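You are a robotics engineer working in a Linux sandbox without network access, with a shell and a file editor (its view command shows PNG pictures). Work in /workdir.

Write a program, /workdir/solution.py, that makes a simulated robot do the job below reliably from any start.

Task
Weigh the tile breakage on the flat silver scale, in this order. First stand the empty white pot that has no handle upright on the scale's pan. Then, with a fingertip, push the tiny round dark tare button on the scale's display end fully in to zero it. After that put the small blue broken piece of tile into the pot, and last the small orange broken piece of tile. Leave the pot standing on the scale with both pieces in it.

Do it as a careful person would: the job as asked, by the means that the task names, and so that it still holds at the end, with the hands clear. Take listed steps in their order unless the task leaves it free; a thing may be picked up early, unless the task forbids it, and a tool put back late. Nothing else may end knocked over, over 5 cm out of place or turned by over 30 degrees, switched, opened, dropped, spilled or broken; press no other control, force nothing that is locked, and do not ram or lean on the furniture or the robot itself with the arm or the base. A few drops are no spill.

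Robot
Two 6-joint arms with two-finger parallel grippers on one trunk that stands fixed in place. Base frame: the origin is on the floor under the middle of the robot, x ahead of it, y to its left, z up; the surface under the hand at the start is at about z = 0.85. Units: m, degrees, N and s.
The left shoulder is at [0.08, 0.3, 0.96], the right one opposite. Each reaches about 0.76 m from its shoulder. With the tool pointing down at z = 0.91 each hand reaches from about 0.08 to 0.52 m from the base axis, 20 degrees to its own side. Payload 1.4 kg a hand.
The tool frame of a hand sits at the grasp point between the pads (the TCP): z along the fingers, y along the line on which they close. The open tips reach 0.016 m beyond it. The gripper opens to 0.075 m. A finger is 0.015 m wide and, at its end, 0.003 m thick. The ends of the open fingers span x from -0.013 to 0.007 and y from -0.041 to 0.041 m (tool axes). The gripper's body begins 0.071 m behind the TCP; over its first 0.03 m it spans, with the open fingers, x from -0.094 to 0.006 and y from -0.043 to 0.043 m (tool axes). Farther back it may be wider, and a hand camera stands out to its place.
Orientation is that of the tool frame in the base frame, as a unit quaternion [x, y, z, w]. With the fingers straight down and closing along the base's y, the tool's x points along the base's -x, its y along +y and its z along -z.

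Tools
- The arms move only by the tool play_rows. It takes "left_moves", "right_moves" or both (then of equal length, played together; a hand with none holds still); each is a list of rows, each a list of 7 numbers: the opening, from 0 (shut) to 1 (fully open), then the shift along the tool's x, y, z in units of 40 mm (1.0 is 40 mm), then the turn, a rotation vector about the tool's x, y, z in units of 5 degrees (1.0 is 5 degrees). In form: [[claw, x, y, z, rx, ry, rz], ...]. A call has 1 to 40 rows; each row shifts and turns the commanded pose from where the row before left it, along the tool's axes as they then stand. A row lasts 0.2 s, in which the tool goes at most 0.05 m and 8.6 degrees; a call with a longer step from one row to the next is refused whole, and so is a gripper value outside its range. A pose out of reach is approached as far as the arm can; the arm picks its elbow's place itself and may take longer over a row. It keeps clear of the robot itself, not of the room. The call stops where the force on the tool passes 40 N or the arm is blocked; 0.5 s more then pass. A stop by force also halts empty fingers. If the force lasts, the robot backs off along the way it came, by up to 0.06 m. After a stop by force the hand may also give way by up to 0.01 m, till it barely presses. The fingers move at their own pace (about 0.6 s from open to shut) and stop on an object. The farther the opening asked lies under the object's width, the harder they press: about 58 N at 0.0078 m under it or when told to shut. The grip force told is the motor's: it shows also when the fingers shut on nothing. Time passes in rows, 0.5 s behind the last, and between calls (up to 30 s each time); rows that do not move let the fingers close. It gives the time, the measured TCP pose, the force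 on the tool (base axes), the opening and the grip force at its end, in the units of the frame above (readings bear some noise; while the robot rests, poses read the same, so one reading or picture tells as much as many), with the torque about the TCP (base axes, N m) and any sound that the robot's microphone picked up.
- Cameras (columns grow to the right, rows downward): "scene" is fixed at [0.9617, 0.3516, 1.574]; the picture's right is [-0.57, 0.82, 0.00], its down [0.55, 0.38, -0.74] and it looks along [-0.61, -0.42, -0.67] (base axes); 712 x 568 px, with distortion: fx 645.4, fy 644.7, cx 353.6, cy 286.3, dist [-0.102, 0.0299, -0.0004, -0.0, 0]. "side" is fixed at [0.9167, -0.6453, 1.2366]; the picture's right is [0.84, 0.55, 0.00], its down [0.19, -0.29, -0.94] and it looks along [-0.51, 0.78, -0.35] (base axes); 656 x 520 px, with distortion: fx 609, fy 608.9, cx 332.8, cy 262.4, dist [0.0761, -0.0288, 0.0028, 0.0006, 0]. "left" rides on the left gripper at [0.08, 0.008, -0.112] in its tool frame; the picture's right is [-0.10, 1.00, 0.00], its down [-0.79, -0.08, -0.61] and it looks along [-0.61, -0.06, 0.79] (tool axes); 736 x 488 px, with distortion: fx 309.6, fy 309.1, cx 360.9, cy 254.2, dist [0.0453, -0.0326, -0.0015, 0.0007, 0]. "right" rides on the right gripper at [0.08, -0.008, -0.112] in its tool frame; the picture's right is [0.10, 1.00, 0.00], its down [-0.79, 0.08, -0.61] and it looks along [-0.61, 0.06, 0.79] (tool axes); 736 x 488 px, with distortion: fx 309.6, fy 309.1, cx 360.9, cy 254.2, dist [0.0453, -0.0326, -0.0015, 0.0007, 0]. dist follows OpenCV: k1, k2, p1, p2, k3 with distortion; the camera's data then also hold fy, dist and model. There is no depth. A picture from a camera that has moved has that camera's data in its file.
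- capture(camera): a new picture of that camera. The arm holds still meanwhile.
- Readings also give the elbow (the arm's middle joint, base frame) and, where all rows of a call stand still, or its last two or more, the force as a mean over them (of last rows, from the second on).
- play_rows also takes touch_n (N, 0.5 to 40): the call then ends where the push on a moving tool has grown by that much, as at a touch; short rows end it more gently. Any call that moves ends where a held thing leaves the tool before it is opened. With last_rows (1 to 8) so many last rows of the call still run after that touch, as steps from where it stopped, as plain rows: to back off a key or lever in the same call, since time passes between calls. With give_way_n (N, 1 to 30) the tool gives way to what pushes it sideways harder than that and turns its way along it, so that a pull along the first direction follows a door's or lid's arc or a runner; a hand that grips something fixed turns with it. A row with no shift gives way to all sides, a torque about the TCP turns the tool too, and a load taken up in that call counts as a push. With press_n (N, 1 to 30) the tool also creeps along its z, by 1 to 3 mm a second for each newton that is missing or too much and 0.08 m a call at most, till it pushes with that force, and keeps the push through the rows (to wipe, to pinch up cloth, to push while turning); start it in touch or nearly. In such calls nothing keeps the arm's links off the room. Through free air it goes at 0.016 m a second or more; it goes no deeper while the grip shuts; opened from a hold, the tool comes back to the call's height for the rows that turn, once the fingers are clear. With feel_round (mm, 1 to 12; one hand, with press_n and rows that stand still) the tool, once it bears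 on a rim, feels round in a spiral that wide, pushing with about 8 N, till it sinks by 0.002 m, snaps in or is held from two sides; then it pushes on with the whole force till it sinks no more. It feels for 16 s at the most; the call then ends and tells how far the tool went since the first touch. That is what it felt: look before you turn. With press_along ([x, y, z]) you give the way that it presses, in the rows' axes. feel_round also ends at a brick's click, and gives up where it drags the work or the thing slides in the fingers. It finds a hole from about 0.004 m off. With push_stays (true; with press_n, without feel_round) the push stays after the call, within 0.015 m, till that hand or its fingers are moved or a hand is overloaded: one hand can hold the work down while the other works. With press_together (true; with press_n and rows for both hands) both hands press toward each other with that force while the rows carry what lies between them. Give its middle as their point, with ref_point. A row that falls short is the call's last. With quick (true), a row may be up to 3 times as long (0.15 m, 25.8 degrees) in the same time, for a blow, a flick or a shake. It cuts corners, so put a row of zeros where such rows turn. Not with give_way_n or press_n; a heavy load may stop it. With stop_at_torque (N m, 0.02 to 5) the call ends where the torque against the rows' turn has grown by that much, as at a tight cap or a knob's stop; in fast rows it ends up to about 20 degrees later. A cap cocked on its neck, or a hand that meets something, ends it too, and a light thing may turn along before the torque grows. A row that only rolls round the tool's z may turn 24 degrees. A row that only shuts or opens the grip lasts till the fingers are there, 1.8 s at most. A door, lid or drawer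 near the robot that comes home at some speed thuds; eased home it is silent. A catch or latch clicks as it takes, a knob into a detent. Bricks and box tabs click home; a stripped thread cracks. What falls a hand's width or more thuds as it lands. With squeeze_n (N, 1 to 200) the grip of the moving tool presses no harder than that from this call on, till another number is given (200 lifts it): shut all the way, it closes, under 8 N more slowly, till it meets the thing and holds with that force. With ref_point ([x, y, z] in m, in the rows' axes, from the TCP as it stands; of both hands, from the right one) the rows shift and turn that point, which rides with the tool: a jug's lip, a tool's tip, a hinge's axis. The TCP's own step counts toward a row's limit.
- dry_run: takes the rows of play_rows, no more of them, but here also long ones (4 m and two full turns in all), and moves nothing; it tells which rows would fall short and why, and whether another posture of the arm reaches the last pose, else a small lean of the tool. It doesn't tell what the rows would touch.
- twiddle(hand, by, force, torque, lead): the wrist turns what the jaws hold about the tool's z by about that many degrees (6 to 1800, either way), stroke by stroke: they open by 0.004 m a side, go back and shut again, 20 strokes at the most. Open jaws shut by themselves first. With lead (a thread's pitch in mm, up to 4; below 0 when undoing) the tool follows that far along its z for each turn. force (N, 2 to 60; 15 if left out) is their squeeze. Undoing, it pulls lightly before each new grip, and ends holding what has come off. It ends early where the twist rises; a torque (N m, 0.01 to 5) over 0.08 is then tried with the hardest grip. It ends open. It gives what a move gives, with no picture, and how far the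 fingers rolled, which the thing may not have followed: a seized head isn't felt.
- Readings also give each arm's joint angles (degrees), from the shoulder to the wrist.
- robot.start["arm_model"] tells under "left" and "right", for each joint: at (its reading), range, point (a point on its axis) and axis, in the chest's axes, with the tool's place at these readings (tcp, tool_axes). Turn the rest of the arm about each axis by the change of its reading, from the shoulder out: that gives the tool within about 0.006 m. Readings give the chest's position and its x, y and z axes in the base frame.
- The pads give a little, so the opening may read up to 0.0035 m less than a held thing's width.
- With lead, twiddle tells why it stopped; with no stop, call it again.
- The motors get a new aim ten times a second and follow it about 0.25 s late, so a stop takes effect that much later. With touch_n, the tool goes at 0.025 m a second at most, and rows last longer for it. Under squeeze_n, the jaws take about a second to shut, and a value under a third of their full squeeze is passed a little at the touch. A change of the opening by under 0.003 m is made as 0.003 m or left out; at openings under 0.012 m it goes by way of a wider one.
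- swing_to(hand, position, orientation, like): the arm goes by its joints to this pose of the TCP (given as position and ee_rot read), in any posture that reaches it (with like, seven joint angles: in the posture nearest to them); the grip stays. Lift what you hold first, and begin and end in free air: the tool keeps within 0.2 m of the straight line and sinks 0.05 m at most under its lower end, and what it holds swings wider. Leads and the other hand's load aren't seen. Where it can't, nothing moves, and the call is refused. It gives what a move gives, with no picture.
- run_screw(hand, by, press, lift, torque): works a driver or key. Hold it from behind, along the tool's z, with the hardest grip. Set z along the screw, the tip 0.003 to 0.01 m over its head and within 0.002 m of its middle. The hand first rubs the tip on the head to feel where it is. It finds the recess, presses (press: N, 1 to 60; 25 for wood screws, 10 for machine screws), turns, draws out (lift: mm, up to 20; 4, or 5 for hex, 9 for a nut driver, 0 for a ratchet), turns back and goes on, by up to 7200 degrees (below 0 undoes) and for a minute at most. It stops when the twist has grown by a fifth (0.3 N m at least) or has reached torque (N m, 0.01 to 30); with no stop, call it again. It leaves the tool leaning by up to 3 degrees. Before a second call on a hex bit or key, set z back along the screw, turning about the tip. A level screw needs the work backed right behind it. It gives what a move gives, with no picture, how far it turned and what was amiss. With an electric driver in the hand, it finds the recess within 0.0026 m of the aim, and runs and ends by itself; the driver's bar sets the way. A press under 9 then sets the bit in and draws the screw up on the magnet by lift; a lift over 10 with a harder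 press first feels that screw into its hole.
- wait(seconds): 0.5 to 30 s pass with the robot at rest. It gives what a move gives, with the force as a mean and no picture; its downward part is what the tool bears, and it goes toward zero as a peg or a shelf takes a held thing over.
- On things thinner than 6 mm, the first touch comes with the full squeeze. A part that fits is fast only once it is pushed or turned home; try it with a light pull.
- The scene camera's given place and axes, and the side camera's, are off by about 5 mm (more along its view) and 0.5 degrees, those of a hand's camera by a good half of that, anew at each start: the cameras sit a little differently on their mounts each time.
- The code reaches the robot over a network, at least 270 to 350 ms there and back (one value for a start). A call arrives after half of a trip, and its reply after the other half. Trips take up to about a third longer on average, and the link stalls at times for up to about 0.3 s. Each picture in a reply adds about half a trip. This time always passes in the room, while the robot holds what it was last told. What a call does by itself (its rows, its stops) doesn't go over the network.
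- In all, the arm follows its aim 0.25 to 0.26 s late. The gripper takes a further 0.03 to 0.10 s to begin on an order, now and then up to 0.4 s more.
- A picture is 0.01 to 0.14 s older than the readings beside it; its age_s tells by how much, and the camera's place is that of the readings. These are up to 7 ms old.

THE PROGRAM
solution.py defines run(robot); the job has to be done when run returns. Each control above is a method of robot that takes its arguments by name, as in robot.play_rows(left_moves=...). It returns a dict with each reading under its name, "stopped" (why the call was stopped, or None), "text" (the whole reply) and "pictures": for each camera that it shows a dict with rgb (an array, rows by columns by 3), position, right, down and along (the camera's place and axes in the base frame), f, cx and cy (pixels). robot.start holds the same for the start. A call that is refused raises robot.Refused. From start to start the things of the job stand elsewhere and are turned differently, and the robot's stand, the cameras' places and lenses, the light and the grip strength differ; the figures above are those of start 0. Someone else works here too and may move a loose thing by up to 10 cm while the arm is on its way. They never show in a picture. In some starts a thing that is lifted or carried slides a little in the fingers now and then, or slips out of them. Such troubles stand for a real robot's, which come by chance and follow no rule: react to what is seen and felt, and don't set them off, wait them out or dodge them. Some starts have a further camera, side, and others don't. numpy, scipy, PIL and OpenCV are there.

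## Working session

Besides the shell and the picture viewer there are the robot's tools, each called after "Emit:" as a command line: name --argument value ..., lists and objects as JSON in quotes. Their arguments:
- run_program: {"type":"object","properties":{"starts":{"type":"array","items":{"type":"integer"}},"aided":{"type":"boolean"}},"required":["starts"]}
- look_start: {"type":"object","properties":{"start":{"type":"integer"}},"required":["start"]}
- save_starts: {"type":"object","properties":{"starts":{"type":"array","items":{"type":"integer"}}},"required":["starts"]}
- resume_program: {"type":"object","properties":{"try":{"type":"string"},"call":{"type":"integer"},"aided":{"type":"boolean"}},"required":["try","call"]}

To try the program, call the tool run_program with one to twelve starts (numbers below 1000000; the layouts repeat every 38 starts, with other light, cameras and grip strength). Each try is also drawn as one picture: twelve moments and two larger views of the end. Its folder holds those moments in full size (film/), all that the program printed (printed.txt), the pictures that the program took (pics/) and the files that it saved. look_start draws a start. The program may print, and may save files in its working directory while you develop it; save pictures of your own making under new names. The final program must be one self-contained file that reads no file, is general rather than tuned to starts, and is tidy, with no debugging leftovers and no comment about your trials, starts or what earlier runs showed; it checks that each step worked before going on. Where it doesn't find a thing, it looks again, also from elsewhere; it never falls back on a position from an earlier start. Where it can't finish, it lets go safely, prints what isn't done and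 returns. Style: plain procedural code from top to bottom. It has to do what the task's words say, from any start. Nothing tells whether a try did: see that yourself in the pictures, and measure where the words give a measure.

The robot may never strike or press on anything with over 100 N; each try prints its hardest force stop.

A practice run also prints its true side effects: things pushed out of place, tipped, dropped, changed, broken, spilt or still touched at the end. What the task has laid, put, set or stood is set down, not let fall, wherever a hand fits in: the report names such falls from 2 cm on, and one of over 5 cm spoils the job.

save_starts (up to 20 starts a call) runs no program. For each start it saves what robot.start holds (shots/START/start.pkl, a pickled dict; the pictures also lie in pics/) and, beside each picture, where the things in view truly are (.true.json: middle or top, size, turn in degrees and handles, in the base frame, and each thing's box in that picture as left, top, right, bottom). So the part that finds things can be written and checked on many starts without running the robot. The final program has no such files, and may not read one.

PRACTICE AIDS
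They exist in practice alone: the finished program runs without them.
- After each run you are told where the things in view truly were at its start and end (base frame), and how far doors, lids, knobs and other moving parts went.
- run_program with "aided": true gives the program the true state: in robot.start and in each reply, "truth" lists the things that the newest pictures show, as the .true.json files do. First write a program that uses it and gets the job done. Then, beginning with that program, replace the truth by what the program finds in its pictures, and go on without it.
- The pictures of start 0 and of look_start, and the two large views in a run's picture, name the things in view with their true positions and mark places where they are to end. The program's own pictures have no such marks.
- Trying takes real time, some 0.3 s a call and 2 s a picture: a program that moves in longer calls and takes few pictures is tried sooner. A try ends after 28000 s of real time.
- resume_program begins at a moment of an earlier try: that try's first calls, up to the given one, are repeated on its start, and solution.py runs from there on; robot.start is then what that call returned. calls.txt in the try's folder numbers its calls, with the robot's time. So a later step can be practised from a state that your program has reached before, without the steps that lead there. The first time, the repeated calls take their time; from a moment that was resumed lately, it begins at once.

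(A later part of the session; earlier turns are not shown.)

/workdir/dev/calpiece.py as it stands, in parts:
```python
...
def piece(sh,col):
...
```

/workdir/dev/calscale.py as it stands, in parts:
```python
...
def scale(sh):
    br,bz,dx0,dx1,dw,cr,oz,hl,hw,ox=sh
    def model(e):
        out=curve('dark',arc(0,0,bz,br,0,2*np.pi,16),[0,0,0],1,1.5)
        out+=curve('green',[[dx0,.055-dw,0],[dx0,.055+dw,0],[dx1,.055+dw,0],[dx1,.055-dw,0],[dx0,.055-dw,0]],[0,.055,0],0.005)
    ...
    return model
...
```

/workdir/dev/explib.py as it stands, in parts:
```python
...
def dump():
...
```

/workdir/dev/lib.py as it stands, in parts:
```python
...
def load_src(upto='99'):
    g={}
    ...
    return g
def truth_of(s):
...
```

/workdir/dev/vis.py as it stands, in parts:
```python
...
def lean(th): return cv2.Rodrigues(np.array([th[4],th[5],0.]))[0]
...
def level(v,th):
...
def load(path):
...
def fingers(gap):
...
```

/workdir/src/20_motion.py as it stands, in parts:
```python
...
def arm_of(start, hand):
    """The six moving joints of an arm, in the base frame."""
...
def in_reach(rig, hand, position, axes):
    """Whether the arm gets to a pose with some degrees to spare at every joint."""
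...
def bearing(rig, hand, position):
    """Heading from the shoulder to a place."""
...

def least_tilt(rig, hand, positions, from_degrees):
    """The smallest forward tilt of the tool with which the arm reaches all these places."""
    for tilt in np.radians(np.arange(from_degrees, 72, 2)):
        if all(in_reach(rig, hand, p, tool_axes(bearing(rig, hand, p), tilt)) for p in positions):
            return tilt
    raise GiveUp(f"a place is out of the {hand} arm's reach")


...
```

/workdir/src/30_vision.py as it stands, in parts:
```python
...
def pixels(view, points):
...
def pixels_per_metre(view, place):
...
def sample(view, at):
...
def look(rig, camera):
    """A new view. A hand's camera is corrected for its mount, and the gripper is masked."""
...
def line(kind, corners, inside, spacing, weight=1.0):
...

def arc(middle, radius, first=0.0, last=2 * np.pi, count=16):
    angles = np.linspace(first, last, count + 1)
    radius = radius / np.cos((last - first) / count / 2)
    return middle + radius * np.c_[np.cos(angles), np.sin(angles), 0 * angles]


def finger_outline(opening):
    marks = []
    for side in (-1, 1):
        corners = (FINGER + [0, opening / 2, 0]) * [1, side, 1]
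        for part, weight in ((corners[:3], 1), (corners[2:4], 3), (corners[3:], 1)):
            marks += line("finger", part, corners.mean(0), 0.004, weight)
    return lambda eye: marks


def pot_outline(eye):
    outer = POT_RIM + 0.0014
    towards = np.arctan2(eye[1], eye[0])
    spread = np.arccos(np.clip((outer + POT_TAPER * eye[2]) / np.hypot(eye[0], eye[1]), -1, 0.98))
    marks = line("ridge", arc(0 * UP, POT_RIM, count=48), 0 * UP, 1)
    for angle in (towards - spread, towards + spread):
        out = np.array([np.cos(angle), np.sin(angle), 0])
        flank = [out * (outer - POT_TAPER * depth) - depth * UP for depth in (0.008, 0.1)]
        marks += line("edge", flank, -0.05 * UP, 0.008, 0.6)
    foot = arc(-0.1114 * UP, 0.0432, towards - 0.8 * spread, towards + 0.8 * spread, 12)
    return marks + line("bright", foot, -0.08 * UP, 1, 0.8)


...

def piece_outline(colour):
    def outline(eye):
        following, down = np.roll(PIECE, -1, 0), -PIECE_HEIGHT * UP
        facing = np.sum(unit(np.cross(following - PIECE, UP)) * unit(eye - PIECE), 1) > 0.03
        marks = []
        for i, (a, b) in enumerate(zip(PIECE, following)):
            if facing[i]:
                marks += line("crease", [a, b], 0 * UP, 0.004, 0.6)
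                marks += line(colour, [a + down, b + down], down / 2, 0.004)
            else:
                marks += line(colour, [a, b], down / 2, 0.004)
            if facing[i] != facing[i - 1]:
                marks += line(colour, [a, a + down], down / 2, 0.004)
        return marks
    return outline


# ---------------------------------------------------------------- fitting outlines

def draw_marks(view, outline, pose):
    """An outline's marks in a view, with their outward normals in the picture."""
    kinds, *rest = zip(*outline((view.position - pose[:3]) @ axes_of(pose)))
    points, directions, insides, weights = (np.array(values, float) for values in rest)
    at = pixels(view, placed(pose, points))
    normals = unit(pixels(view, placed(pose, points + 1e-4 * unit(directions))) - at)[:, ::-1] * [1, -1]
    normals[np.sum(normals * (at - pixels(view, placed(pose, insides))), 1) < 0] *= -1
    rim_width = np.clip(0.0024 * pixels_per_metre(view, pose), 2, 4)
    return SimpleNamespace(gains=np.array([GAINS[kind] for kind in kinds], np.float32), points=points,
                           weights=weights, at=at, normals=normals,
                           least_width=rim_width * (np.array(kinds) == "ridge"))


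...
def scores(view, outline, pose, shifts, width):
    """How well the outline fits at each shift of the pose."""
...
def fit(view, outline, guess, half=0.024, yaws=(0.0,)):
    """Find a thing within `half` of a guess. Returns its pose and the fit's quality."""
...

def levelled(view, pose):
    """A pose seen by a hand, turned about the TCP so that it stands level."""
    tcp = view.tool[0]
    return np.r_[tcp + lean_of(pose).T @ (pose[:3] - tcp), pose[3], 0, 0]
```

View /workdir/dev/m1.png

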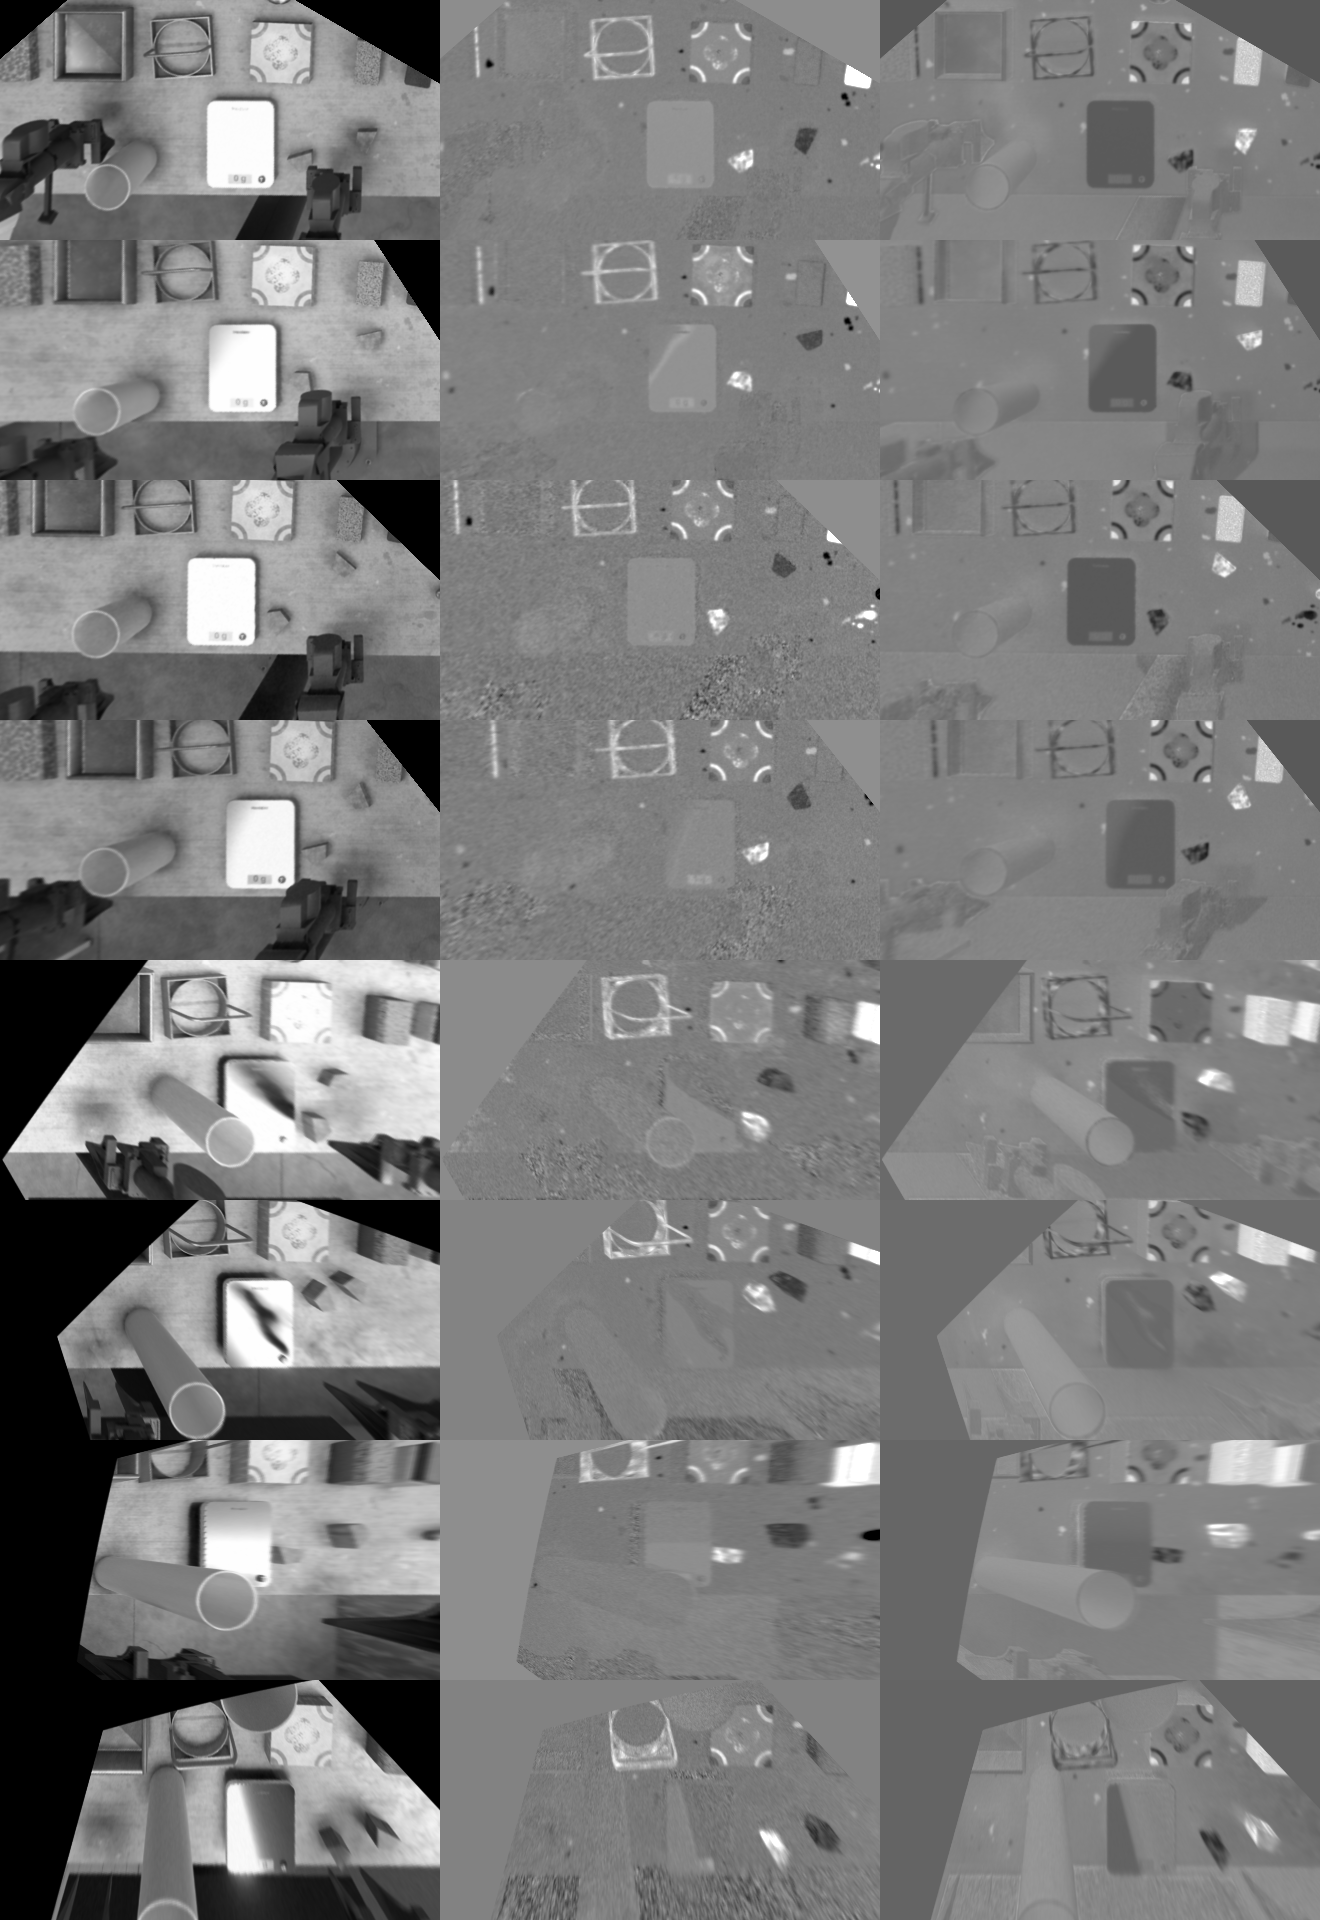

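```bash
cd /workdir; cat > src/10_head.py <<'E'
"""Weigh the tile breakage: pot on the scale, tare, blue piece in, orange piece in.

The left hand carries the pot by its rim; the right hand presses the button and carries the
pieces. The fixed cameras tell roughly where things are. Each last approach is steered by
fitting the thing's outline in the hand's own camera, which is first calibrated against the
fingers. Lengths are in metres and angles in radians, unless they are named otherwise.

A thing's pose is [x, y, z, yaw, lean about x, lean about y]. In a hand's camera the lean
also takes up the difference between the hand's true and its read orientation.
"""
from itertools import product
from types import SimpleNamespace

import cv2
import numpy as np
from scipy.spatial.transform import Rotation

UP = np.array([0.0, 0.0, 1.0])
BENCH = 0.85
TRAVEL = 1.05  # at this height a hand and its load clear the pot on the scale
ATTEMPTS = 6
# The part of the bench that is searched, as the middles of square cells.
CELL = 0.2
CELLS = np.array(list(product((0.35, 0.55, 0.75), np.arange(-0.5, 0.51, CELL), [BENCH])))

# The pot; its origin is the middle of the rim.
POT_HEIGHT, POT_RIM, POT_WALL, POT_TAPER, POT_FOOT = 0.115, 0.050, 0.004, 0.068, 0.0432
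# The scale; its origin is the middle of its top, x points away from the display end.
SCALE_HEIGHT, SCALE_HALF = 0.018, np.array([0.1095, 0.0846])
PAN_MIDDLE = np.array([0.017, 0.0, 0.0])
BUTTON, BUTTON_RADIUS, BUTTON_RISE = np.array([-0.087, -0.055, 0.0]), 0.0091, 0.003
DISPLAY = np.array([[-99.5, -30.2, 0], [-99.5, 30.2, 0], [-75, 30.2, 0], [-75, -30.2, 0]]) / 1000
# A piece of tile; its origin is on the top face, x runs along the longest side.
PIECE_HEIGHT = 0.018
PIECE = np.array([[-32.5, -22, 0], [32.6, -22, 0], [9.7, 21.8, 0], [-24.5, 11, 0]]) / 1000

# The gripper, in tool axes. A finger's outline is as its camera sees it, with y from the pad.
OPEN = 0.075
FINGER = np.array([[6.7, 19.2, -40.1], [6.7, 7.3, -11.6], [6.7, 2.5, 15.1], [6.7, 0, 15.1],
                   [-5.4, 0, 14.9], [-22.9, 0, -8.1], [-38.2, 0, -33.1]]) / 1000
TIP, PAD, CAMERA = FINGER[3], np.array([-0.001, 0.0, 0.008]), np.array([0.08, 0.0, -0.112])

# How each kind of line shows: the gains for an inner side that is brighter, greener or warmer
# than the outer one, for a step of brightness either way, and for a thin bright streak.
GAINS = {"edge": (0, 0, 0, 10, 0), "ridge": (0, 0, 0, 0, 14), "crease": (0, 0, 0, 7, 28),
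         "bright": (12, 0, 0, 0, 0), "dark": (-5, 0, 0, 0, 0), "finger": (-8, 0, 0, 0, 0),
         "display": (0, 25, 0, 4, 0), "blue": (0, 12, -2.5, 0, 0), "orange": (0, -10, 3, 0, 0)}


class Setback(Exception):
    """Something went wrong; the step is to be tried again from how things now stand."""


# ---------------------------------------------------------------- geometry

def unit(v):
    return v / (np.linalg.norm(v, axis=-1, keepdims=True) + 1e-12)


def along(heading):
    return np.array([np.cos(heading), np.sin(heading), 0.0])


def turn(vector):
    return cv2.Rodrigues(np.asarray(vector, float))[0]


def turn_between(start, end):
    """Rotation vector, in base axes, that takes one orientation to the other."""
    return Rotation.from_matrix(end @ start.T).as_rotvec()


def lean_of(pose):
    return turn([pose[4], pose[5], 0.0])


def axes_of(pose):
    return lean_of(pose) @ turn(pose[3] * UP)


def placed(pose, points):
    return points @ axes_of(pose).T + pose[:3]


def relative(pose, points):
    return (points - pose[:3]) @ axes_of(pose)


def tool_axes(heading, tilt, roll=0.0):
    """Fingers down and tilted towards the heading; with no roll they close on a level line."""
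    return turn(heading * UP) @ turn([roll, 0.0, 0.0]) @ turn([0.0, np.pi - tilt, 0.0])


def grid(half, step, heights=(0.0,)):
    steps = np.arange(-half, half + 1e-9, step)
    return np.array(np.meshgrid(steps, steps, heights)).reshape(3, -1).T


def arc(middle, radius, first=0.0, last=2 * np.pi, count=16):
    angles = np.linspace(first, last, count + 1)
    radius = radius / np.cos((last - first) / count / 2)
    return middle + radius * np.c_[np.cos(angles), np.sin(angles), 0 * angles]


def side_normals(corners):
    """Outward normals of a level polygon whose corners run anticlockwise."""
    return unit(np.cross(np.roll(corners, -1, 0) - corners, UP))


def hand_points(opening):
    """Points on the fingers, the gripper's body and its camera, in tool axes."""
    back = np.arange(-TIP[2], 0.07, 0.004)
    front = np.interp(back, [-0.015, 0.008, 0.033, 0.066], [-0.0054, -0.023, -0.038, -0.06])
    thick = np.interp(back, [-0.015, 0.012, 0.04, 0.05], [0.003, 0.0073, 0.019, 0.025])
    finger = np.vstack([np.c_[front + share * (TIP[0] - front), opening / 2 + part * thick, -back]
                        for share, part in ((0, 0), (0, 0.5), (0.5, 0.75), (1, 1), (1, 0))])
    body = list(product(np.linspace(-0.094, 0.006, 6), np.linspace(-0.045, 0.045, 5), (-0.071, -0.1)))
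    camera = CAMERA + list(product((-0.04, -0.018, 0.018), (-0.026, 0.026), (-0.018, 0.018)))
    return np.vstack([finger, finger * [1, -1, 1], body, camera])


def room(points, things):
    """How far these points stay from the things, each taken as an upright prism."""
    least = np.inf
    for thing in things:
        local, normals = relative(thing.pose, points), side_normals(thing.corners)
        beside = local @ normals.T - np.sum(thing.corners * normals, 1)
        least = min(least, np.maximum(beside.max(1), local[:, 2]).min())
    return least


E
python3 - <<'E'
s=open('src/20_motion.py').read()
a=s.index('def least_tilt')
s=s[:a]+'''def leaned(rig, hand, position, axes):
    """These axes, leaned outwards no more than the arm needs to reach the place."""
    hinge = np.cross(along(bearing(rig, hand, position)), UP)
    for angle in np.radians(np.arange(0, 70, 2)):
        if in_reach(rig, hand, position, turn(angle * hinge) @ axes):
            return turn(angle * hinge) @ axes
    raise Setback(f"a place is out of the {hand} arm's reach")


def tool_pose(rig, hand):
    return (np.array(rig.reading[hand + "_position"]),
            Rotation.from_quat(rig.reading[hand + "_ee_rot"]).as_matrix())


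def gap(rig, hand):
    return rig.reading[hand + "_finger_gap"]


def holding(rig, hand):
    return rig.opening[hand] == 0 and gap(rig, hand) > 0.002


def play(rig, hand, shift, rotation, step):
    """Shift and turn the commanded pose (base axes), in rows of at most this length."""
    position, axes = rig.command[hand]
    count = int(np.ceil(max(np.linalg.norm(shift) / step, np.linalg.norm(rotation) / (4 * step), 1)))
    rows = []
    for _ in range(count):
        rows.append([rig.opening[hand] / OPEN, *(axes.T @ shift / count / 0.04),
                     *(np.degrees(axes.T @ rotation) / count / 5)])
        axes = turn(rotation / count) @ axes
    rig.command[hand] = (position + shift, axes)
    for first in range(0, count, 40):
        rig.reading = rig.robot.play_rows(**{hand + "_moves": np.array(rows[first:first + 40]).tolist()})
        if rig.reading["stopped"]:
            break
    if rig.reading["stopped"] or np.linalg.norm(tool_pose(rig, hand)[0] - position - shift) > 0.025:
        rig.command[hand] = tool_pose(rig, hand)
        raise Setback(rig.reading["stopped"] or f"the {hand} hand fell short")


def move(rig, hand, position, axes, step=0.025):
    """Go straight to a pose, to within the joints' friction."""
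    start, start_axes = rig.command[hand]
    rotation = turn_between(start_axes, axes)
    if np.linalg.norm(position - start) > 0.002 or np.linalg.norm(rotation) > 0.02:
        play(rig, hand, position - start, rotation, step)


def settle(rig, hand, position, axes, within=0.0015):
    """Go to a pose nearby, correcting by the readings until the tool is there."""
    for _ in range(5):
        now, now_axes = tool_pose(rig, hand)
        rotation = turn_between(now_axes, axes)
        if np.linalg.norm(position - now) < within and np.linalg.norm(rotation) < 0.03:
            break
        play(rig, hand, position - now, rotation, 0.008)


def rise(rig, hand, height, step=0.02):
    """Go straight up to a height: the first centimetres without turning, if the arm can."""
    position, axes = rig.command[hand]
    if position[2] < height - 0.01:
        for z in (position[2] + 0.035, height) if height - position[2] > 0.06 else (height,):
            position = np.r_[position[:2], z]
            axes = leaned(rig, hand, position, axes)
            move(rig, hand, position, axes, step)


def travel(rig, hand, position, axes):
    """Go to a pose by way of the height at which nothing is in the way."""
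    rise(rig, hand, TRAVEL)
    above = np.r_[position[:2], max(position[2], TRAVEL)]
    move(rig, hand, above, leaned(rig, hand, above, axes))
    move(rig, hand, position, leaned(rig, hand, position, axes), 0.02)


def park(rig, hand):
    position = np.array([0.28, 0.45 if hand == "left" else -0.45, TRAVEL])
    travel(rig, hand, position, tool_axes(bearing(rig, hand, position), np.radians(15)))


def set_fingers(rig, hand, opening):
    if abs(opening - rig.opening[hand]) > 1e-6:
        rig.opening[hand] = min(opening, OPEN)
        rows = [[rig.opening[hand] / OPEN, 0, 0, 0, 0, 0, 0]] * 3
        rig.reading = rig.robot.play_rows(**{hand + "_moves": rows}, squeeze_n=30)


'''
open('src/20_motion.py','w').write(s)
s=open('src/30_vision.py').read()
a=s.index('def arc('); b=s.index('def finger_outline')
s=s[:a]+s[b:]
s=s.replace('arc(-0.1114 * UP, 0.0432,','arc(-0.1114 * UP, POT_FOOT,')
a=s.index('def piece_outline'); b=s.index('# ---------------------------------------------------------------- fitting')
s=s[:a]+'''def piece_outline(colour, corners):
    def outline(eye):
        facing = np.sum(side_normals(corners) * unit(eye - corners), 1) > 0.03
        marks, down = [], -PIECE_HEIGHT * UP
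        for i, (a, b) in enumerate(zip(corners, np.roll(corners, -1, 0))):
            if facing[i]:
                marks += line("crease", [a, b], 0 * UP, 0.004, 0.6)
                marks += line(colour, [a + down, b + down], down / 2, 0.004)
            else:
                marks += line(colour, [a, b], down / 2, 0.004)
            if facing[i] != facing[i - 1]:
                marks += line(colour, [a, a + down], down / 2, 0.004)
        return marks
    return outline


'''+s[b:]
s=s.replace("outline((view.position - pose[:3]) @ axes_of(pose))","outline(relative(pose, view.position))")
a=s.index('def levelled')
s=s[:a]+'''def levelled(view, seen):
    """A pose that a hand saw, turned about the TCP so that it stands level."""
    tcp = view.tool[0]
    return np.r_[tcp + lean_of(seen).T @ (seen[:3] - tcp), seen[3], 0, 0]


def as_seen(view, pose, lean):
    """How a level pose shows to a hand that sees the world with this lean."""
    tcp = view.tool[0]
    return np.r_[tcp + turn([*lean, 0.0]) @ (pose[:3] - tcp), pose[3], lean]


'''
open('src/30_vision.py','w').write(s)
E
cat > src/40_find.py <<'E'
# ---------------------------------------------------------------- finding things

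def make_thing(name, outline, corners, height, step, turns, sure):
    """A thing of the job. A search for it goes in steps of this length and through so many
    turns, and a fit of at least the quality `sure` in a hand's camera is believed."""
    return SimpleNamespace(name=name, outline=outline, corners=corners, height=height, step=step,
                           yaws=np.arange(turns) * 2 * np.pi / turns, sure=sure, pose=None, seen=None)


def make_rig(robot):
    """Everything that is known about the robot and the things."""
    rig = SimpleNamespace(robot=robot, reading=robot.start, arms={}, command={}, opening={},
                          mounts={}, leans={}, home={})
    for hand in ("left", "right"):
        rig.arms[hand] = arm_of(robot.start, hand)
        rig.command[hand] = tool_pose(rig, hand)
        rig.opening[hand] = OPEN
        rig.mounts[hand] = SimpleNamespace(pose=np.zeros(6), quality=0.0)
        rig.leans[hand] = np.zeros(2)
    rig.fixed_cameras = [name for name in robot.start["pictures"] if name not in rig.arms]
    rim = arc(0 * UP, POT_RIM + POT_WALL / 2)[:-1]
    top = np.array([[1, 1, 0], [-1, 1, 0], [-1, -1, 0], [1, -1, 0]]) * np.r_[SCALE_HALF, 0]
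    rig.pot = make_thing("pot", pot_outline, rim, POT_HEIGHT, 0.003, 1, 0.55)
    rig.scale = make_thing("scale", scale_outline, top, SCALE_HEIGHT, 0.008, 36, 0.55)
    rig.pieces = [make_thing(colour + " piece", piece_outline(colour, PIECE), PIECE, PIECE_HEIGHT, 0.006, 18, 0.45)
                  for colour in ("blue", "orange")]
    return rig


def search(view, thing, cells, count=5):
    """Look for a thing all over these square cells. Returns (pose, quality) pairs."""
    def sparse(eye):
        return thing.outline(eye)[::3]

    shifts, places, values = grid(CELL / 2, thing.step), [], []
    for cell in cells + thing.height * UP:
        width = max(2.0, 0.8 * thing.step * pixels_per_metre(view, cell))
        values.append(np.max([scores(view, sparse, np.r_[cell, yaw, 0, 0], shifts, width)
                              for yaw in thing.yaws], 0))
        places.append(cell + shifts)
    places, values, found = np.vstack(places), np.concatenate(values), []
    for _ in range(count):
        place = places[values.argmax()]
        values[np.linalg.norm(places - place, axis=1) < 0.025] = -1
        found.append(fit(view, thing.outline, np.r_[place, 0, 0, 0], 0.012, thing.yaws))
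    return found


def best_first(found):
    return sorted(found, key=lambda result: -result[1])


def spot(rig, hand, view, thing, wide=False):
    """Bring a thing's pose up to date from a hand's view. Returns whether it was seen."""
    guess = as_seen(view, thing.pose, rig.leans[hand])
    seen, quality = fit(view, thing.outline, guess, *((0.024, thing.yaws) if wide else (0.012,)))
    if wide and quality < thing.sure + 0.15:
        cells = guess[:3] - thing.height * UP + grid(CELL / 2, CELL)
        seen, quality = best_first([(seen, quality)] + search(view, thing, cells, 3))[0]
    if quality >= thing.sure:
        thing.seen, thing.pose = seen, levelled(view, seen)
    return quality >= thing.sure


def look_at(rig, hand, target):
    """Take a hand's camera to where it shows a place clear of the fingers."""
    heading = bearing(rig, hand, target)
    for tilt in np.radians(np.arange(20, 48, 3)):
        axes = tool_axes(heading, tilt)
        ray, eye = axes @ [-0.45, 0, 0.89], axes @ CAMERA
        position = target + ray * (TRAVEL + eye[2] - target[2]) / ray[2] - eye
        if in_reach(rig, hand, position, axes):
            travel(rig, hand, position, axes)
            break
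    return look(rig, hand)


def go_see(rig, hand, thing):
    """Look at a thing with a hand, following it if it has moved. Returns the view, or None."""
    for _ in range(3):
        before = thing.pose
        view = look_at(rig, hand, before[:3] - thing.height / 2 * UP)
        if not spot(rig, hand, view, thing, wide=True):
            return None
        if np.linalg.norm(thing.pose[:3] - before[:3]) < 0.04:
            if thing not in rig.pieces:
                rig.leans[hand] = thing.seen[4:]
            return view
    return None


def survey(rig, things):
    """With the hands out of the way, list where the fixed cameras would put each thing."""
    for hand in rig.arms:
        if not holding(rig, hand):
            park(rig, hand)
    views = [look(rig, camera) for camera in rig.fixed_cameras]
    return [best_first(sum((search(view, thing, CELLS) for view in views), [])) for thing in things]


def find(rig, hand, thing):
    """Leave a hand looking at a thing: where it was, where the fixed cameras show it, or anywhere."""
    def leads():
        yield thing.pose
        yield from (np.r_[pose[:4], 0, 0] for pose, _ in survey(rig, [thing])[0][:3])
        own_side = CELLS[CELLS[:, 1] * (1 if hand == "left" else -1) > -CELL]
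        yield from (np.r_[cell + thing.height * UP, 0, 0, 0] for cell in own_side)

    last_known = thing.pose
    for thing.pose in leads():
        view = go_see(rig, hand, thing)
        if view:
            return view
    thing.pose = last_known
    raise Setback(f"the {thing.name} is nowhere to be seen")


def close_in(rig, hand, thing, point, axes, heights):
    """Bring the tool down to a pose given in the thing's axes, looking again at each height."""
    def goal(height):
        return placed(thing.pose, point) + height * UP, turn([*rig.leans[hand], 0.0]) @ axes_of(thing.pose) @ axes

    travel(rig, hand, *goal(heights[0]))
    for height in heights[1:] + heights[-1:] * 2:
        if not spot(rig, hand, look(rig, hand), thing):
            raise Setback(f"the {thing.name} is no longer where it was")
        if np.linalg.norm(goal(heights[-1])[0] - tool_pose(rig, hand)[0]) < 0.003:
            return
        settle(rig, hand, *goal(height), within=0.0015 + 0.1 * (height - heights[-1]))
    if np.linalg.norm(goal(heights[-1])[0] - tool_pose(rig, hand)[0]) > 0.006:
        raise Setback(f"the hand did not get to the {thing.name}")


E
cat > src/50_job.py <<'E'
# ---------------------------------------------------------------- the display

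def read_display(rig):
    """Look at the scale and return the figures on its display, seen square on."""
    view = find(rig, "right", rig.scale)
    near, far = DISPLAY.min(0) + 0.002, DISPLAY.max(0) - 0.002
    points = np.stack(np.meshgrid(np.arange(near[0], far[0], 0.0005), np.arange(near[1], far[1], 0.0005), 0), -1)
    return view, sample(view, pixels(view, placed(rig.scale.seen, points[:, :, 0])))[..., 0].copy()


def same_figures(one, other):
    return cv2.matchTemplate(one, other[4:-4, 4:-4], cv2.TM_CCOEFF_NORMED).max() > 0.85


# ---------------------------------------------------------------- the pot

def pot_grip(heading, tilt):
    """The tool's pose, in the pot's axes, with the pads flat on the wall at the left of the rim."""
    axes = tool_axes(heading, tilt, np.arctan(POT_TAPER) * -1)
    return (POT_RIM - 0.001) * along(heading + np.pi / 2) - 0.013 * UP - axes @ PAD, axes


def pick_pot(rig):
    """Take the pot by the rim, at a tilt with which the arm also reaches over the pan."""
    set_fingers(rig, "left", OPEN)
    find(rig, "left", rig.pot)
    places = [rig.pot.pose[:3], placed(rig.scale.pose, PAN_MIDDLE + POT_HEIGHT * UP)]
    for tilt in np.radians(np.arange(30, 66, 2)):
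        grips = [pot_grip(bearing(rig, "left", place), tilt) for place in places]
        if all(in_reach(rig, "left", place + point + 0.04 * UP, axes) for place, (point, axes) in zip(places, grips)):
            break
    set_fingers(rig, "left", 0.04)
    close_in(rig, "left", rig.pot, *grips[0], (0.05, 0.0))
    set_fingers(rig, "left", 0.0)
    rig.home["left"] = tool_pose(rig, "left")
    if not 0.002 < gap(rig, "left") < 0.01:
        let_go(rig, "left")
        raise Setback("the fingers missed the pot's wall")
    position, axes = rig.home["left"]
    rig.pot_in_hand = (rig.pot.pose[:3] - position) @ axes


def let_go(rig, hand):
    set_fingers(rig, hand, gap(rig, hand) + 0.02)
    rise(rig, hand, TRAVEL)


def carry_pot(rig):
    """Carry the pot over the pan and set it down there, as the right hand's camera directs."""
    hand = "left"
    position, axes = rig.command[hand]
    rim = position + axes @ rig.pot_in_hand
    above = placed(rig.scale.pose, PAN_MIDDLE) * [1, 1, 0] + (rig.home[hand][0] - position + rim) * UP
    above[2] += SCALE_HEIGHT + 0.025
    move(rig, hand, np.r_[position[:2], position[2] + above[2] - rim[2]], axes, 0.01)
    axes = turn((bearing(rig, hand, above) - bearing(rig, hand, rim)) * UP) @ axes
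    move(rig, hand, above - axes @ rig.pot_in_hand, axes, 0.02)
    for _ in range(6):
        view = find(rig, "right", rig.scale)
        position, axes = tool_pose(rig, hand)
        guess = np.r_[position + axes @ rig.pot_in_hand, 0, 0, 0]
        seen, quality = fit(view, pot_outline, as_seen(view, guess, rig.leans["right"]), 0.036)
        if quality < rig.pot.sure or not holding(rig, hand):
            raise Setback("the pot is not to be seen in the hand")
        foot = relative(rig.scale.seen, placed(seen, arc(-POT_HEIGHT * UP, POT_FOOT)[:-1]))
        aside, height = (PAN_MIDDLE - foot.mean(0)) * [1, 1, 0], foot[:, 2].min()
        if np.linalg.norm(aside) < 0.012 and height < 0.003:
            break
        down = height if np.linalg.norm(aside) < 0.01 else height - 0.012
        settle(rig, hand, position + axes_of(rig.scale.pose) @ aside - down * UP, axes, 0.003)
    else:
        raise Setback("the pot does not come down on the pan")
    play(rig, hand, -0.003 * UP, 0 * UP, 0.003)
    let_go(rig, hand)
    rig.pot.pose = np.r_[placed(rig.scale.pose, PAN_MIDDLE + POT_HEIGHT * UP), 0, 0, 0]


def pot_is_on_pan(rig, view):
    if not spot(rig, "right", view, rig.pot, wide=True):
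        return False
    rim, foot = relative(rig.scale.seen, placed(rig.pot.seen, np.array([0 * UP, -POT_HEIGHT * UP])))
    return np.abs(foot - PAN_MIDDLE).max() < 0.02 and np.linalg.norm((rim - foot)[:2]) < 0.012


def stand_pot(rig):
    if not holding(rig, "left"):
        pick_pot(rig)
    carry_pot(rig)
    park(rig, "left")
    view, figures = read_display(rig)
    if not pot_is_on_pan(rig, view) or same_figures(figures, rig.zero):
        raise Setback("the pot does not stand on the pan")


# ---------------------------------------------------------------- the button

def tare(rig):
    """Push the button in with the shut fingers' tip, and see that the display goes to zero."""
    hand = "right"
    find(rig, hand, rig.scale)
    button = BUTTON + BUTTON_RISE * UP
    heading = bearing(rig, hand, placed(rig.scale.pose, button)) - rig.scale.pose[3]
    for aside, tilt in product(np.radians([0, -25, 25, -50, 50]), np.radians([30, 36, 42, 48])):
        axes = tool_axes(heading + aside, tilt)
        point = button - axes @ TIP
        if (room(placed(rig.scale.pose, point + hand_points(0.0) @ axes.T), [rig.pot]) > 0.015 and
                in_reach(rig, hand, placed(rig.scale.pose, point + 0.03 * UP), axes_of(rig.scale.pose) @ axes)):
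            break
    else:
        raise Setback("the fingertip cannot get at the button")
    set_fingers(rig, hand, 0.0)
    close_in(rig, hand, rig.scale, point, axes, (0.04, 0.008))
    down = -UP @ tool_pose(rig, hand)[1]
    rig.reading = rig.robot.play_rows(right_moves=[[0.0] * 7] * 14, press_n=6, press_along=down.tolist())
    rig.command[hand] = tool_pose(rig, hand)
    rise(rig, hand, TRAVEL)
    set_fingers(rig, hand, OPEN)
    view, rig.figures = read_display(rig)
    if not same_figures(rig.figures, rig.zero):
        raise Setback("the display does not show zero")


# ---------------------------------------------------------------- the pieces

def piece_grips(corners):
    """Ways to pinch a piece between a side and the corner opposite: (middle, direction, width)."""
    for a, b, normal in zip(corners, np.roll(corners, -1, 0), side_normals(corners)):
        corner = corners[(corners @ normal).argmin()]
        width = (a - corner) @ normal
        if 0.2 < (corner - a) @ (b - a) / np.sum((b - a) ** 2) < 0.8:
            middle = corner + width / 2 * normal
            across = np.cross(UP, normal)
            yield middle + 0.25 * across * (across @ (corners.mean(0) - middle)), np.arctan2(normal[1], normal[0]), width


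def plan_pinch(rig, piece):
    """The easiest grip on a piece that the arm reaches with room to spare, in the piece's axes."""
    hand, options = "right", []
    ahead = bearing(rig, hand, piece.pose) - piece.pose[3]
    for (middle, direction, width), side, skew, tilt, roll in product(
            piece_grips(piece.corners), (-90, 90), range(-20, 21, 10), range(-10, 49, 6), (0, -7, 7)):
        heading = direction + np.radians(side + skew)
        swing = np.degrees(np.arccos(np.cos(heading - ahead)))
        cost = 1200 * width + 0.04 * skew ** 2 + 0.002 * swing ** 2 + 0.01 * (tilt - 22) ** 2 + 2 * abs(roll)
        if swing < 110:
            options.append((cost, middle, width, heading, np.radians(tilt), np.radians(roll)))
    others = [rig.scale] + [other for other in rig.pieces if other is not piece and other.pose is not None]
    for _, middle, width, heading, tilt, roll in sorted(options, key=lambda option: option[0]):
        opening, axes = min(width + 0.02, OPEN), tool_axes(heading, tilt, roll)
        points = (hand_points(opening) - PAD) @ axes.T + middle
        lift = (0.004 - piece.height - points[points[:, 2].argmin(), 2]) * UP
        point, points = middle - axes @ PAD + lift, placed(piece.pose, points + lift)
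        if (room(points, [piece]) > 0.004 and room(points, others) > 0.006 and room(points, [rig.pot]) > 0.015
                and in_reach(rig, hand, placed(piece.pose, point + 0.01 * UP), axes_of(piece.pose) @ axes)):
            return point, axes, opening
    raise Setback(f"the fingers cannot get at the {piece.name}")


def pick_piece(rig, piece):
    hand = "right"
    set_fingers(rig, hand, OPEN)
    view = find(rig, hand, piece)
    for other in rig.pieces:
        if other is not piece and other.pose is not None:
            spot(rig, hand, view, other, wide=True)
    point, axes, opening = plan_pinch(rig, piece)
    set_fingers(rig, hand, opening)
    close_in(rig, hand, piece, point, axes, (0.045, 0.0))
    set_fingers(rig, hand, 0.0)
    rig.home[hand] = tool_pose(rig, hand)
    if gap(rig, hand) < 0.03:
        let_go(rig, hand)
        raise Setback(f"the fingers missed the {piece.name}")


def held_corners(rig, view, piece):
    """The corners of the held piece in tool axes, as the view shows them."""
    (position, axes), (home, home_axes) = view.tool, rig.home["right"]
    back = home_axes @ axes.T
    as_picked = SimpleNamespace(channels=view.channels, lens=view.lens, tool=rig.home["right"],
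                                axes=back @ view.axes, position=home + back @ (view.position - position))
    seen, quality = fit(as_picked, piece.outline, piece.seen, 0.012, np.radians([-20, -10, 0, 10, 20]))
    pose = seen if quality > piece.sure else piece.seen
    return (placed(pose, np.r_[piece.corners, piece.corners - piece.height * UP]) - home) @ home_axes


def deepest_place(points):
    """Where to put the TCP, from the rim's middle, so that these points go deepest into the pot."""
    shifts = grid(0.03, 0.002)
    radii = np.linalg.norm(shifts[:, None, :2] + points[:, :2], axis=2)
    for margin in (0.007, 0.005, 0.003):
        allowed = (POT_RIM - POT_WALL / 2 - margin - radii) / POT_TAPER
        over_wall = radii < POT_RIM + POT_WALL + 2 * margin
        lowest = np.where(allowed > 0, -allowed, np.where(over_wall, margin, -POT_HEIGHT / 2)) - points[:, 2]
        heights = lowest.max(1)
        if heights.min() + points[:, 2].min() < -0.015:
            break
    return shifts[heights.argmin()] + heights.min() * UP


def lower_piece(rig, piece):
    """Lower the held piece into the pot as far as the fingers fit, and let it go."""
    hand = "right"
    rise(rig, hand, TRAVEL)
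    view = look_at(rig, hand, rig.pot.pose[:3] - POT_HEIGHT / 2 * UP)
    if not spot(rig, hand, view, rig.pot, wide=True):
        raise Setback("the pot is not to be seen")
    rim = rig.pot.pose[:3]
    axes = leaned(rig, hand, rim + 0.03 * UP + 0.015 * along(bearing(rig, hand, rim)),
                  tool_axes(bearing(rig, hand, rim), np.radians(10)))
    opening = min(gap(rig, hand) + 0.008, OPEN)
    points = np.r_[hand_points(opening), held_corners(rig, view, piece)] @ axes.T
    point = deepest_place(points)
    over = max(0.012 - point[2] - points[:, 2].min(), 0.0)
    close_in(rig, hand, rig.pot, point, axes, (over + 0.02, over))
    position, axes = tool_pose(rig, hand)
    settle(rig, hand, position - over * UP, axes, 0.003)
    if not holding(rig, hand):
        raise Setback(f"the {piece.name} slipped out")
    set_fingers(rig, hand, opening)
    rise(rig, hand, TRAVEL, 0.012)


def put_in(rig, piece):
    if not holding(rig, "right"):
        pick_piece(rig, piece)
    lower_piece(rig, piece)
    set_fingers(rig, "right", OPEN)
    view, figures = read_display(rig)
    if same_figures(figures, rig.figures):
        raise Setback("the display shows no more than before")
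    rig.figures, piece.pose = figures, None
    pot_is_on_pan(rig, view)


# ---------------------------------------------------------------- the job

def look_round(rig):
    for hand in rig.arms:
        rise(rig, hand, TRAVEL)
    things = [rig.pot, rig.scale, *rig.pieces]
    for thing, found in zip(things, survey(rig, things)):
        thing.pose = np.r_[found[0][0][:4], 0, 0]
    rig.zero = read_display(rig)[1]


def run(robot):
    rig = make_rig(robot)
    steps = [("look at the bench", look_round, ()), ("stand the pot on the scale", stand_pot, ()),
             ("zero the scale", tare, ())]
    steps += [(f"put the {piece.name} into the pot", put_in, (piece,)) for piece in rig.pieces]
    for number, (words, step, arguments) in enumerate(steps):
        for _ in range(ATTEMPTS):
            try:
                step(rig, *arguments)
                break
            except Setback as trouble:
                print(f"Could not {words}: {trouble}")
        else:
            print("Not done: " + "; ".join(entry[0] for entry in steps[number:]))
            break
    for hand in rig.arms:
        park(rig, hand)
E
cat > dev/wrap.py <<'E'


# ---- development wrapper
import pickle as _pk, time as _tm, sys as _sys, traceback as _tb
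_LOG=[]
_NOTES=[]
def dbg(*a):
    _NOTES.append(f'[{len(_LOG)-1}] '+' '.join(str(np.round(x,4).tolist()) if isinstance(x,(np.ndarray,float,np.floating)) else str(x) for x in a))
class _Spy:
    def __init__(s,r): s._r=r; s.start=r.start; s.Refused=r.Refused
    def __getattr__(s,n):
        f=getattr(s._r,n)
        def g(**k):
            r=f(**k); _LOG.append((n,k,r))
            if r.get('stopped'): dbg('STOPPED',r['stopped'])
            if 'heard' in r.get('text',''): dbg('HEARD',[l for l in r['text'].split('\n') if 'heard' in l])
            return r
        return g
_FITS=[]
def _trace(name,show):
    f=globals()[name]
    def g(*a,**k):
        try: r=f(*a,**k)
        except Setback as e:
            dbg(name,'SETBACK',e); raise
        s=show(r,*a,**k)
        if s is not None: dbg(name,*s)
        return r
    globals()[name]=g
def _showfit(r,view,outline,guess,*a,**k):
    who=_sys._getframe(2).f_code.co_name
    if who=='search': return None
    nm=outline.__name__.split('_')[0] if outline.__name__!='outline' else outline(np.array([0,0,1.]))[0][0]
    _FITS.append((len(_LOG)-1,who,nm,guess,r[0],r[1],view.position,view.axes))
    return (who,nm,'q %.2f'%r[1],'moved',np.round((r[0]-guess)[:3]*1000,1),'yaw %.1f'%np.degrees(r[0][3]-guess[3]),'lean',np.round(np.degrees(r[0][4:]),1))
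_trace('fit',_showfit)
_trace('search',lambda r,v,t,*a:(t.name,[(np.round(p[:2],3).tolist(),round(float(q),2)) for p,q in best_first(r)[:3]]))
_trace('same_figures',lambda r,a,b:(r,float(cv2.matchTemplate(a,b[4:-4,4:-4],cv2.TM_CCOEFF_NORMED).max()),'std',float(a.std()),float(b.std())))
_trace('plan_pinch',lambda r,rig,p:('open',r[2],'tilt %.0f'%np.degrees(np.arccos(-r[1][2,2])),'roll %.0f'%np.degrees(np.arcsin(r[1][2,1])),'dir %.0f'%np.degrees(np.arctan2(r[1][1,1],r[1][0,1]))))
_trace('deepest_place',lambda r,pts:(r,'lowest',r[2]+pts[:,2].min()))
_trace('set_fingers',lambda r,rig,h,o:(h,o,gap(rig,h)) if o==0 else None)
_trace('close_in',lambda r,rig,h,t,*a:(t.name,'lag',np.round((tool_pose(rig,h)[0]-rig.command[h][0])*1000,1),'tilt %.0f'%np.degrees(np.arccos(-tool_pose(rig,h)[1][2,2]))))
_trace('pot_is_on_pan',lambda r,rig,v:(r,relative(rig.scale.seen,placed(rig.pot.seen,-POT_HEIGHT*UP))-PAN_MIDDLE))
_run=run
def run(robot):
    _LOG.append(('start',{},robot.start))
    try: _run(_Spy(robot))
    except Exception: dbg(_tb.format_exc()); raise
    finally:
        _pk.dump(_LOG,open('log.pkl','wb')); _pk.dump(_FITS,open('fits.pkl','wb')); open('notes.txt','w').write('\n'.join(_NOTES)+'\n')
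E
cat > dev/build.sh <<'E'
#!/bin/sh
cd /workdir
if [ "$1" = final ]; then cat src/*.py > solution.py; else cat src/*.py dev/wrap.py > solution.py; fi
python3 -m py_compile solution.py && wc -l solution.py
E
chmod +x dev/build.sh; dev/build.sh; df -h /workdir | tail -1; du -sh runs/005_start0
cat > dev/tplan.py <<'E'
import sys; sys.path.insert(0,'/workdir/dev')
from lib import *
G=load_src(); globals().update(G)
print([(np.round(m*1000,1),round(np.degrees(d)),round(w*1000,1)) for m,d,w in piece_grips(PIECE)])
print(np.round(pot_grip(0,np.radians(44))[0],4),np.round(pot_grip(0,np.radians(44))[1],3))
for s in range(38):
    st=pickle.load(open(f'/workdir/shots/{s}/start.pkl','rb')); rig=make_rig(SimpleNamespace(start=st))
    T=truth_of(s); pc=sorted([t for t in T if 'piece' in t['name']],key=lambda t:t['centre'][0])
    sc=[t for t in T if t['name']=='kitchen scale'][0]
    rig.scale.pose=np.r_[sc['centre'][:2],.868,0,0,0]; rig.pot.pose=np.r_[placed(rig.scale.pose,PAN_MIDDLE+0.115*UP),0,0,0]
    for p,t in zip(rig.pieces,pc): p.pose=np.r_[t['centre'][:2],.868,np.radians(t['yaw']-3),0,0]
    out=[]
    for p in rig.pieces:
        t0=time.time()
        try:
            pt,ax,op=plan_pinch(rig,p); A=axes_of(p.pose)@ax
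            hd=np.degrees(np.arctan2(A[1,1],A[0,1])-np.pi/2-bearing(rig,'right',p.pose))
            out.append('op %2.0f tilt %2.0f roll %2.0f dir %4.0f swing %4.0f (%.1fs)'%(op*1000,np.degrees(np.arccos(-ax[2,2])),np.degrees(np.arcsin(ax[2,1])),np.degrees(np.arctan2(ax[1,1],ax[0,1]))%180,(hd+180)%360-180,time.time()-t0))
        except Setback as e: out.append('FAIL %.1fs'%(time.time()-t0))
        p.pose=None
    print(s,' | '.join(out))
E
python3 dev/tplan.py
```

```text
942 solution.py
/dev/vda        252G  2.0G   80G   3% /
34M	runs/005_start0
[(array([ 6.4, -0.1,  0. ]), -90, np.float64(43.8)), (array([-7.4, -7.8,  0. ]), 28, np.float64(57.7)), (array([  2.5, -12.1,   0. ]), 166, np.float64(63.3))]
[-0.0063  0.0493 -0.008 ] [[-0.719  0.     0.695]
 [-0.047  0.998 -0.049]
 [-0.693 -0.068 -0.718]]
0 op 64 tilt 20 roll  0 dir   90 swing  -31 (0.0s) | op 64 tilt 20 roll  0 dir   90 swing    4 (0.0s)
1 op 64 tilt 20 roll  0 dir   90 swing    7 (0.0s) | op 64 tilt 20 roll  0 dir   90 swing   19 (0.0s)
2 op 64 tilt 20 roll  0 dir   90 swing   -4 (0.0s) | op 64 tilt 20 roll  0 dir   90 swing   71 (0.0s)
3 op 64 tilt 20 roll  0 dir   90 swing   88 (0.0s) | op 64 tilt 20 roll  0 dir   90 swing  -13 (0.0s)
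4 op 64 tilt 20 roll  0 dir   90 swing  -13 (0.0s) | op 64 tilt 38 roll  0 dir   80 swing   48 (0.1s)
5 op 64 tilt 20 roll  0 dir   90 swing   81 (0.0s) | op 64 tilt 20 roll  0 dir   90 swing  -37 (0.0s)
6 op 64 tilt 20 roll  0 dir   90 swing  -52 (0.0s) | op 64 tilt 26 roll  0 dir  100 swing  -68 (0.0s)
7 op 64 tilt 26 roll  0 dir   90 swing   89 (0.0s) | op 64 tilt 32 roll  0 dir   90 swing   19 (0.0s)
8 op 64 tilt 20 roll  0 dir   90 swing   10 (0.0s) | op 64 tilt 32 roll  0 dir   90 swing   45 (0.0s)
9 op 64 tilt 20 roll  0 dir   90 swing  -74 (0.0s) | op 64 tilt 26 roll  0 dir   90 swing  -26 (0.0s)
10 op 64 tilt 20 roll  0 dir   90 swing   31 (0.0s) | op 64 tilt 20 roll  0 dir   90 swing  -74 (0.0s)
11 op 64 tilt 20 roll  0 dir   90 swing  -88 (0.0s) | op 64 tilt 20 roll  0 dir   90 swing    8 (0.0s)
12 op 64 tilt 20 roll  0 dir   90 swing    8 (0.0s) | op 64 tilt 20 roll  0 dir   90 swing   65 (0.0s)
13 op 64 tilt 20 roll  0 dir   90 swing   26 (0.0s) | op 64 tilt 20 roll  0 dir   90 swing   70 (0.0s)
14 op 64 tilt 20 roll  0 dir   90 swing   -9 (0.0s) | op 64 tilt 26 roll  0 dir   90 swing  -59 (0.0s)
15 op 64 tilt 20 roll  0 dir   90 swing  -12 (0.0s) | op 64 tilt 20 roll  0 dir   90 swing   13 (0.0s)
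16 op 64 tilt 20 roll  0 dir   90 swing   68 (0.0s) | op 64 tilt 26 roll  0 dir   90 swing    7 (0.0s)
17 op 64 tilt 20 roll  0 dir   90 swing   45 (0.0s) | op 64 tilt 44 roll  0 dir   90 swing   28 (0.1s)
18 op 64 tilt 20 roll  0 dir   90 swing  -28 (0.0s) | op 64 tilt 26 roll  0 dir   90 swing    2 (0.0s)
19 op 64 tilt 20 roll  0 dir   90 swing   -8 (0.0s) | op 64 tilt 44 roll  0 dir   90 swing  -28 (0.1s)
20 op 64 tilt 20 roll  0 dir   90 swing   49 (0.0s) | op 64 tilt 20 roll  0 dir   90 swing   22 (0.0s)
21 op 64 tilt 20 roll  0 dir   90 swing   62 (0.0s) | op 64 tilt 20 roll  0 dir   90 swing   83 (0.0s)
22 op 64 tilt 20 roll  0 dir   90 swing   86 (0.0s) | op 64 tilt 20 roll  0 dir   90 swing  -24 (0.0s)
23 op 64 tilt 32 roll  0 dir   80 swing   75 (0.1s) | op 75 tilt 32 roll  0 dir   28 swing   47 (0.2s)
24 op 64 tilt 20 roll  0 dir   90 swing  -26 (0.0s) | op 64 tilt 26 roll  0 dir   90 swing  -16 (0.0s)
25 op 64 tilt 20 roll  0 dir   90 swing   74 (0.0s) | op 64 tilt 26 roll  0 dir   90 swing  -27 (0.0s)
26 op 64 tilt 20 roll  0 dir   90 swing   15 (0.0s) | op 64 tilt 26 roll  0 dir   90 swing  -15 (0.0s)
27 op 64 tilt 20 roll  0 dir   90 swing   12 (0.0s) | op 64 tilt 20 roll  0 dir   90 swing   39 (0.0s)
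28 op 64 tilt 20 roll  0 dir   90 swing   -4 (0.0s) | op 64 tilt 20 roll  0 dir   90 swing  -25 (0.0s)
29 op 64 tilt 20 roll  0 dir   90 swing   52 (0.0s) | op 64 tilt 38 roll  0 dir  100 swing  -67 (0.1s)
30 op 64 tilt 20 roll  0 dir   90 swing  -15 (0.0s) | op 64 tilt 20 roll  0 dir   90 swing   82 (0.0s)
31 op 64 tilt 20 roll  0 dir   90 swing   22 (0.0s) | op 64 tilt 38 roll  0 dir  100 swing  -62 (0.1s)
32 op 64 tilt 20 roll  0 dir   90 swing    1 (0.0s) | op 64 tilt 38 roll  0 dir  100 swing  -50 (0.1s)
33 op 64 tilt 20 roll  0 dir   90 swing   43 (0.0s) | op 64 tilt 26 roll  0 dir   90 swing   -4 (0.0s)
34 op 64 tilt 20 roll  0 dir   90 swing   85 (0.0s) | op 64 tilt 20 roll  0 dir   90 swing   85 (0.0s)
35 op 64 tilt 20 roll  0 dir   90 swing   -4 (0.0s) | op 64 tilt 32 roll  0 dir   90 swing   43 (0.0s)
36 op 64 tilt 20 roll  0 dir   90 swing   63 (0.0s) | op 64 tilt 26 roll  0 dir   90 swing   20 (0.0s)
37 op 64 tilt 20 roll  0 dir   90 swing  -75 (0.0s) | op 64 tilt 20 roll  0 dir   90 swing  -31 (0.0s)
```

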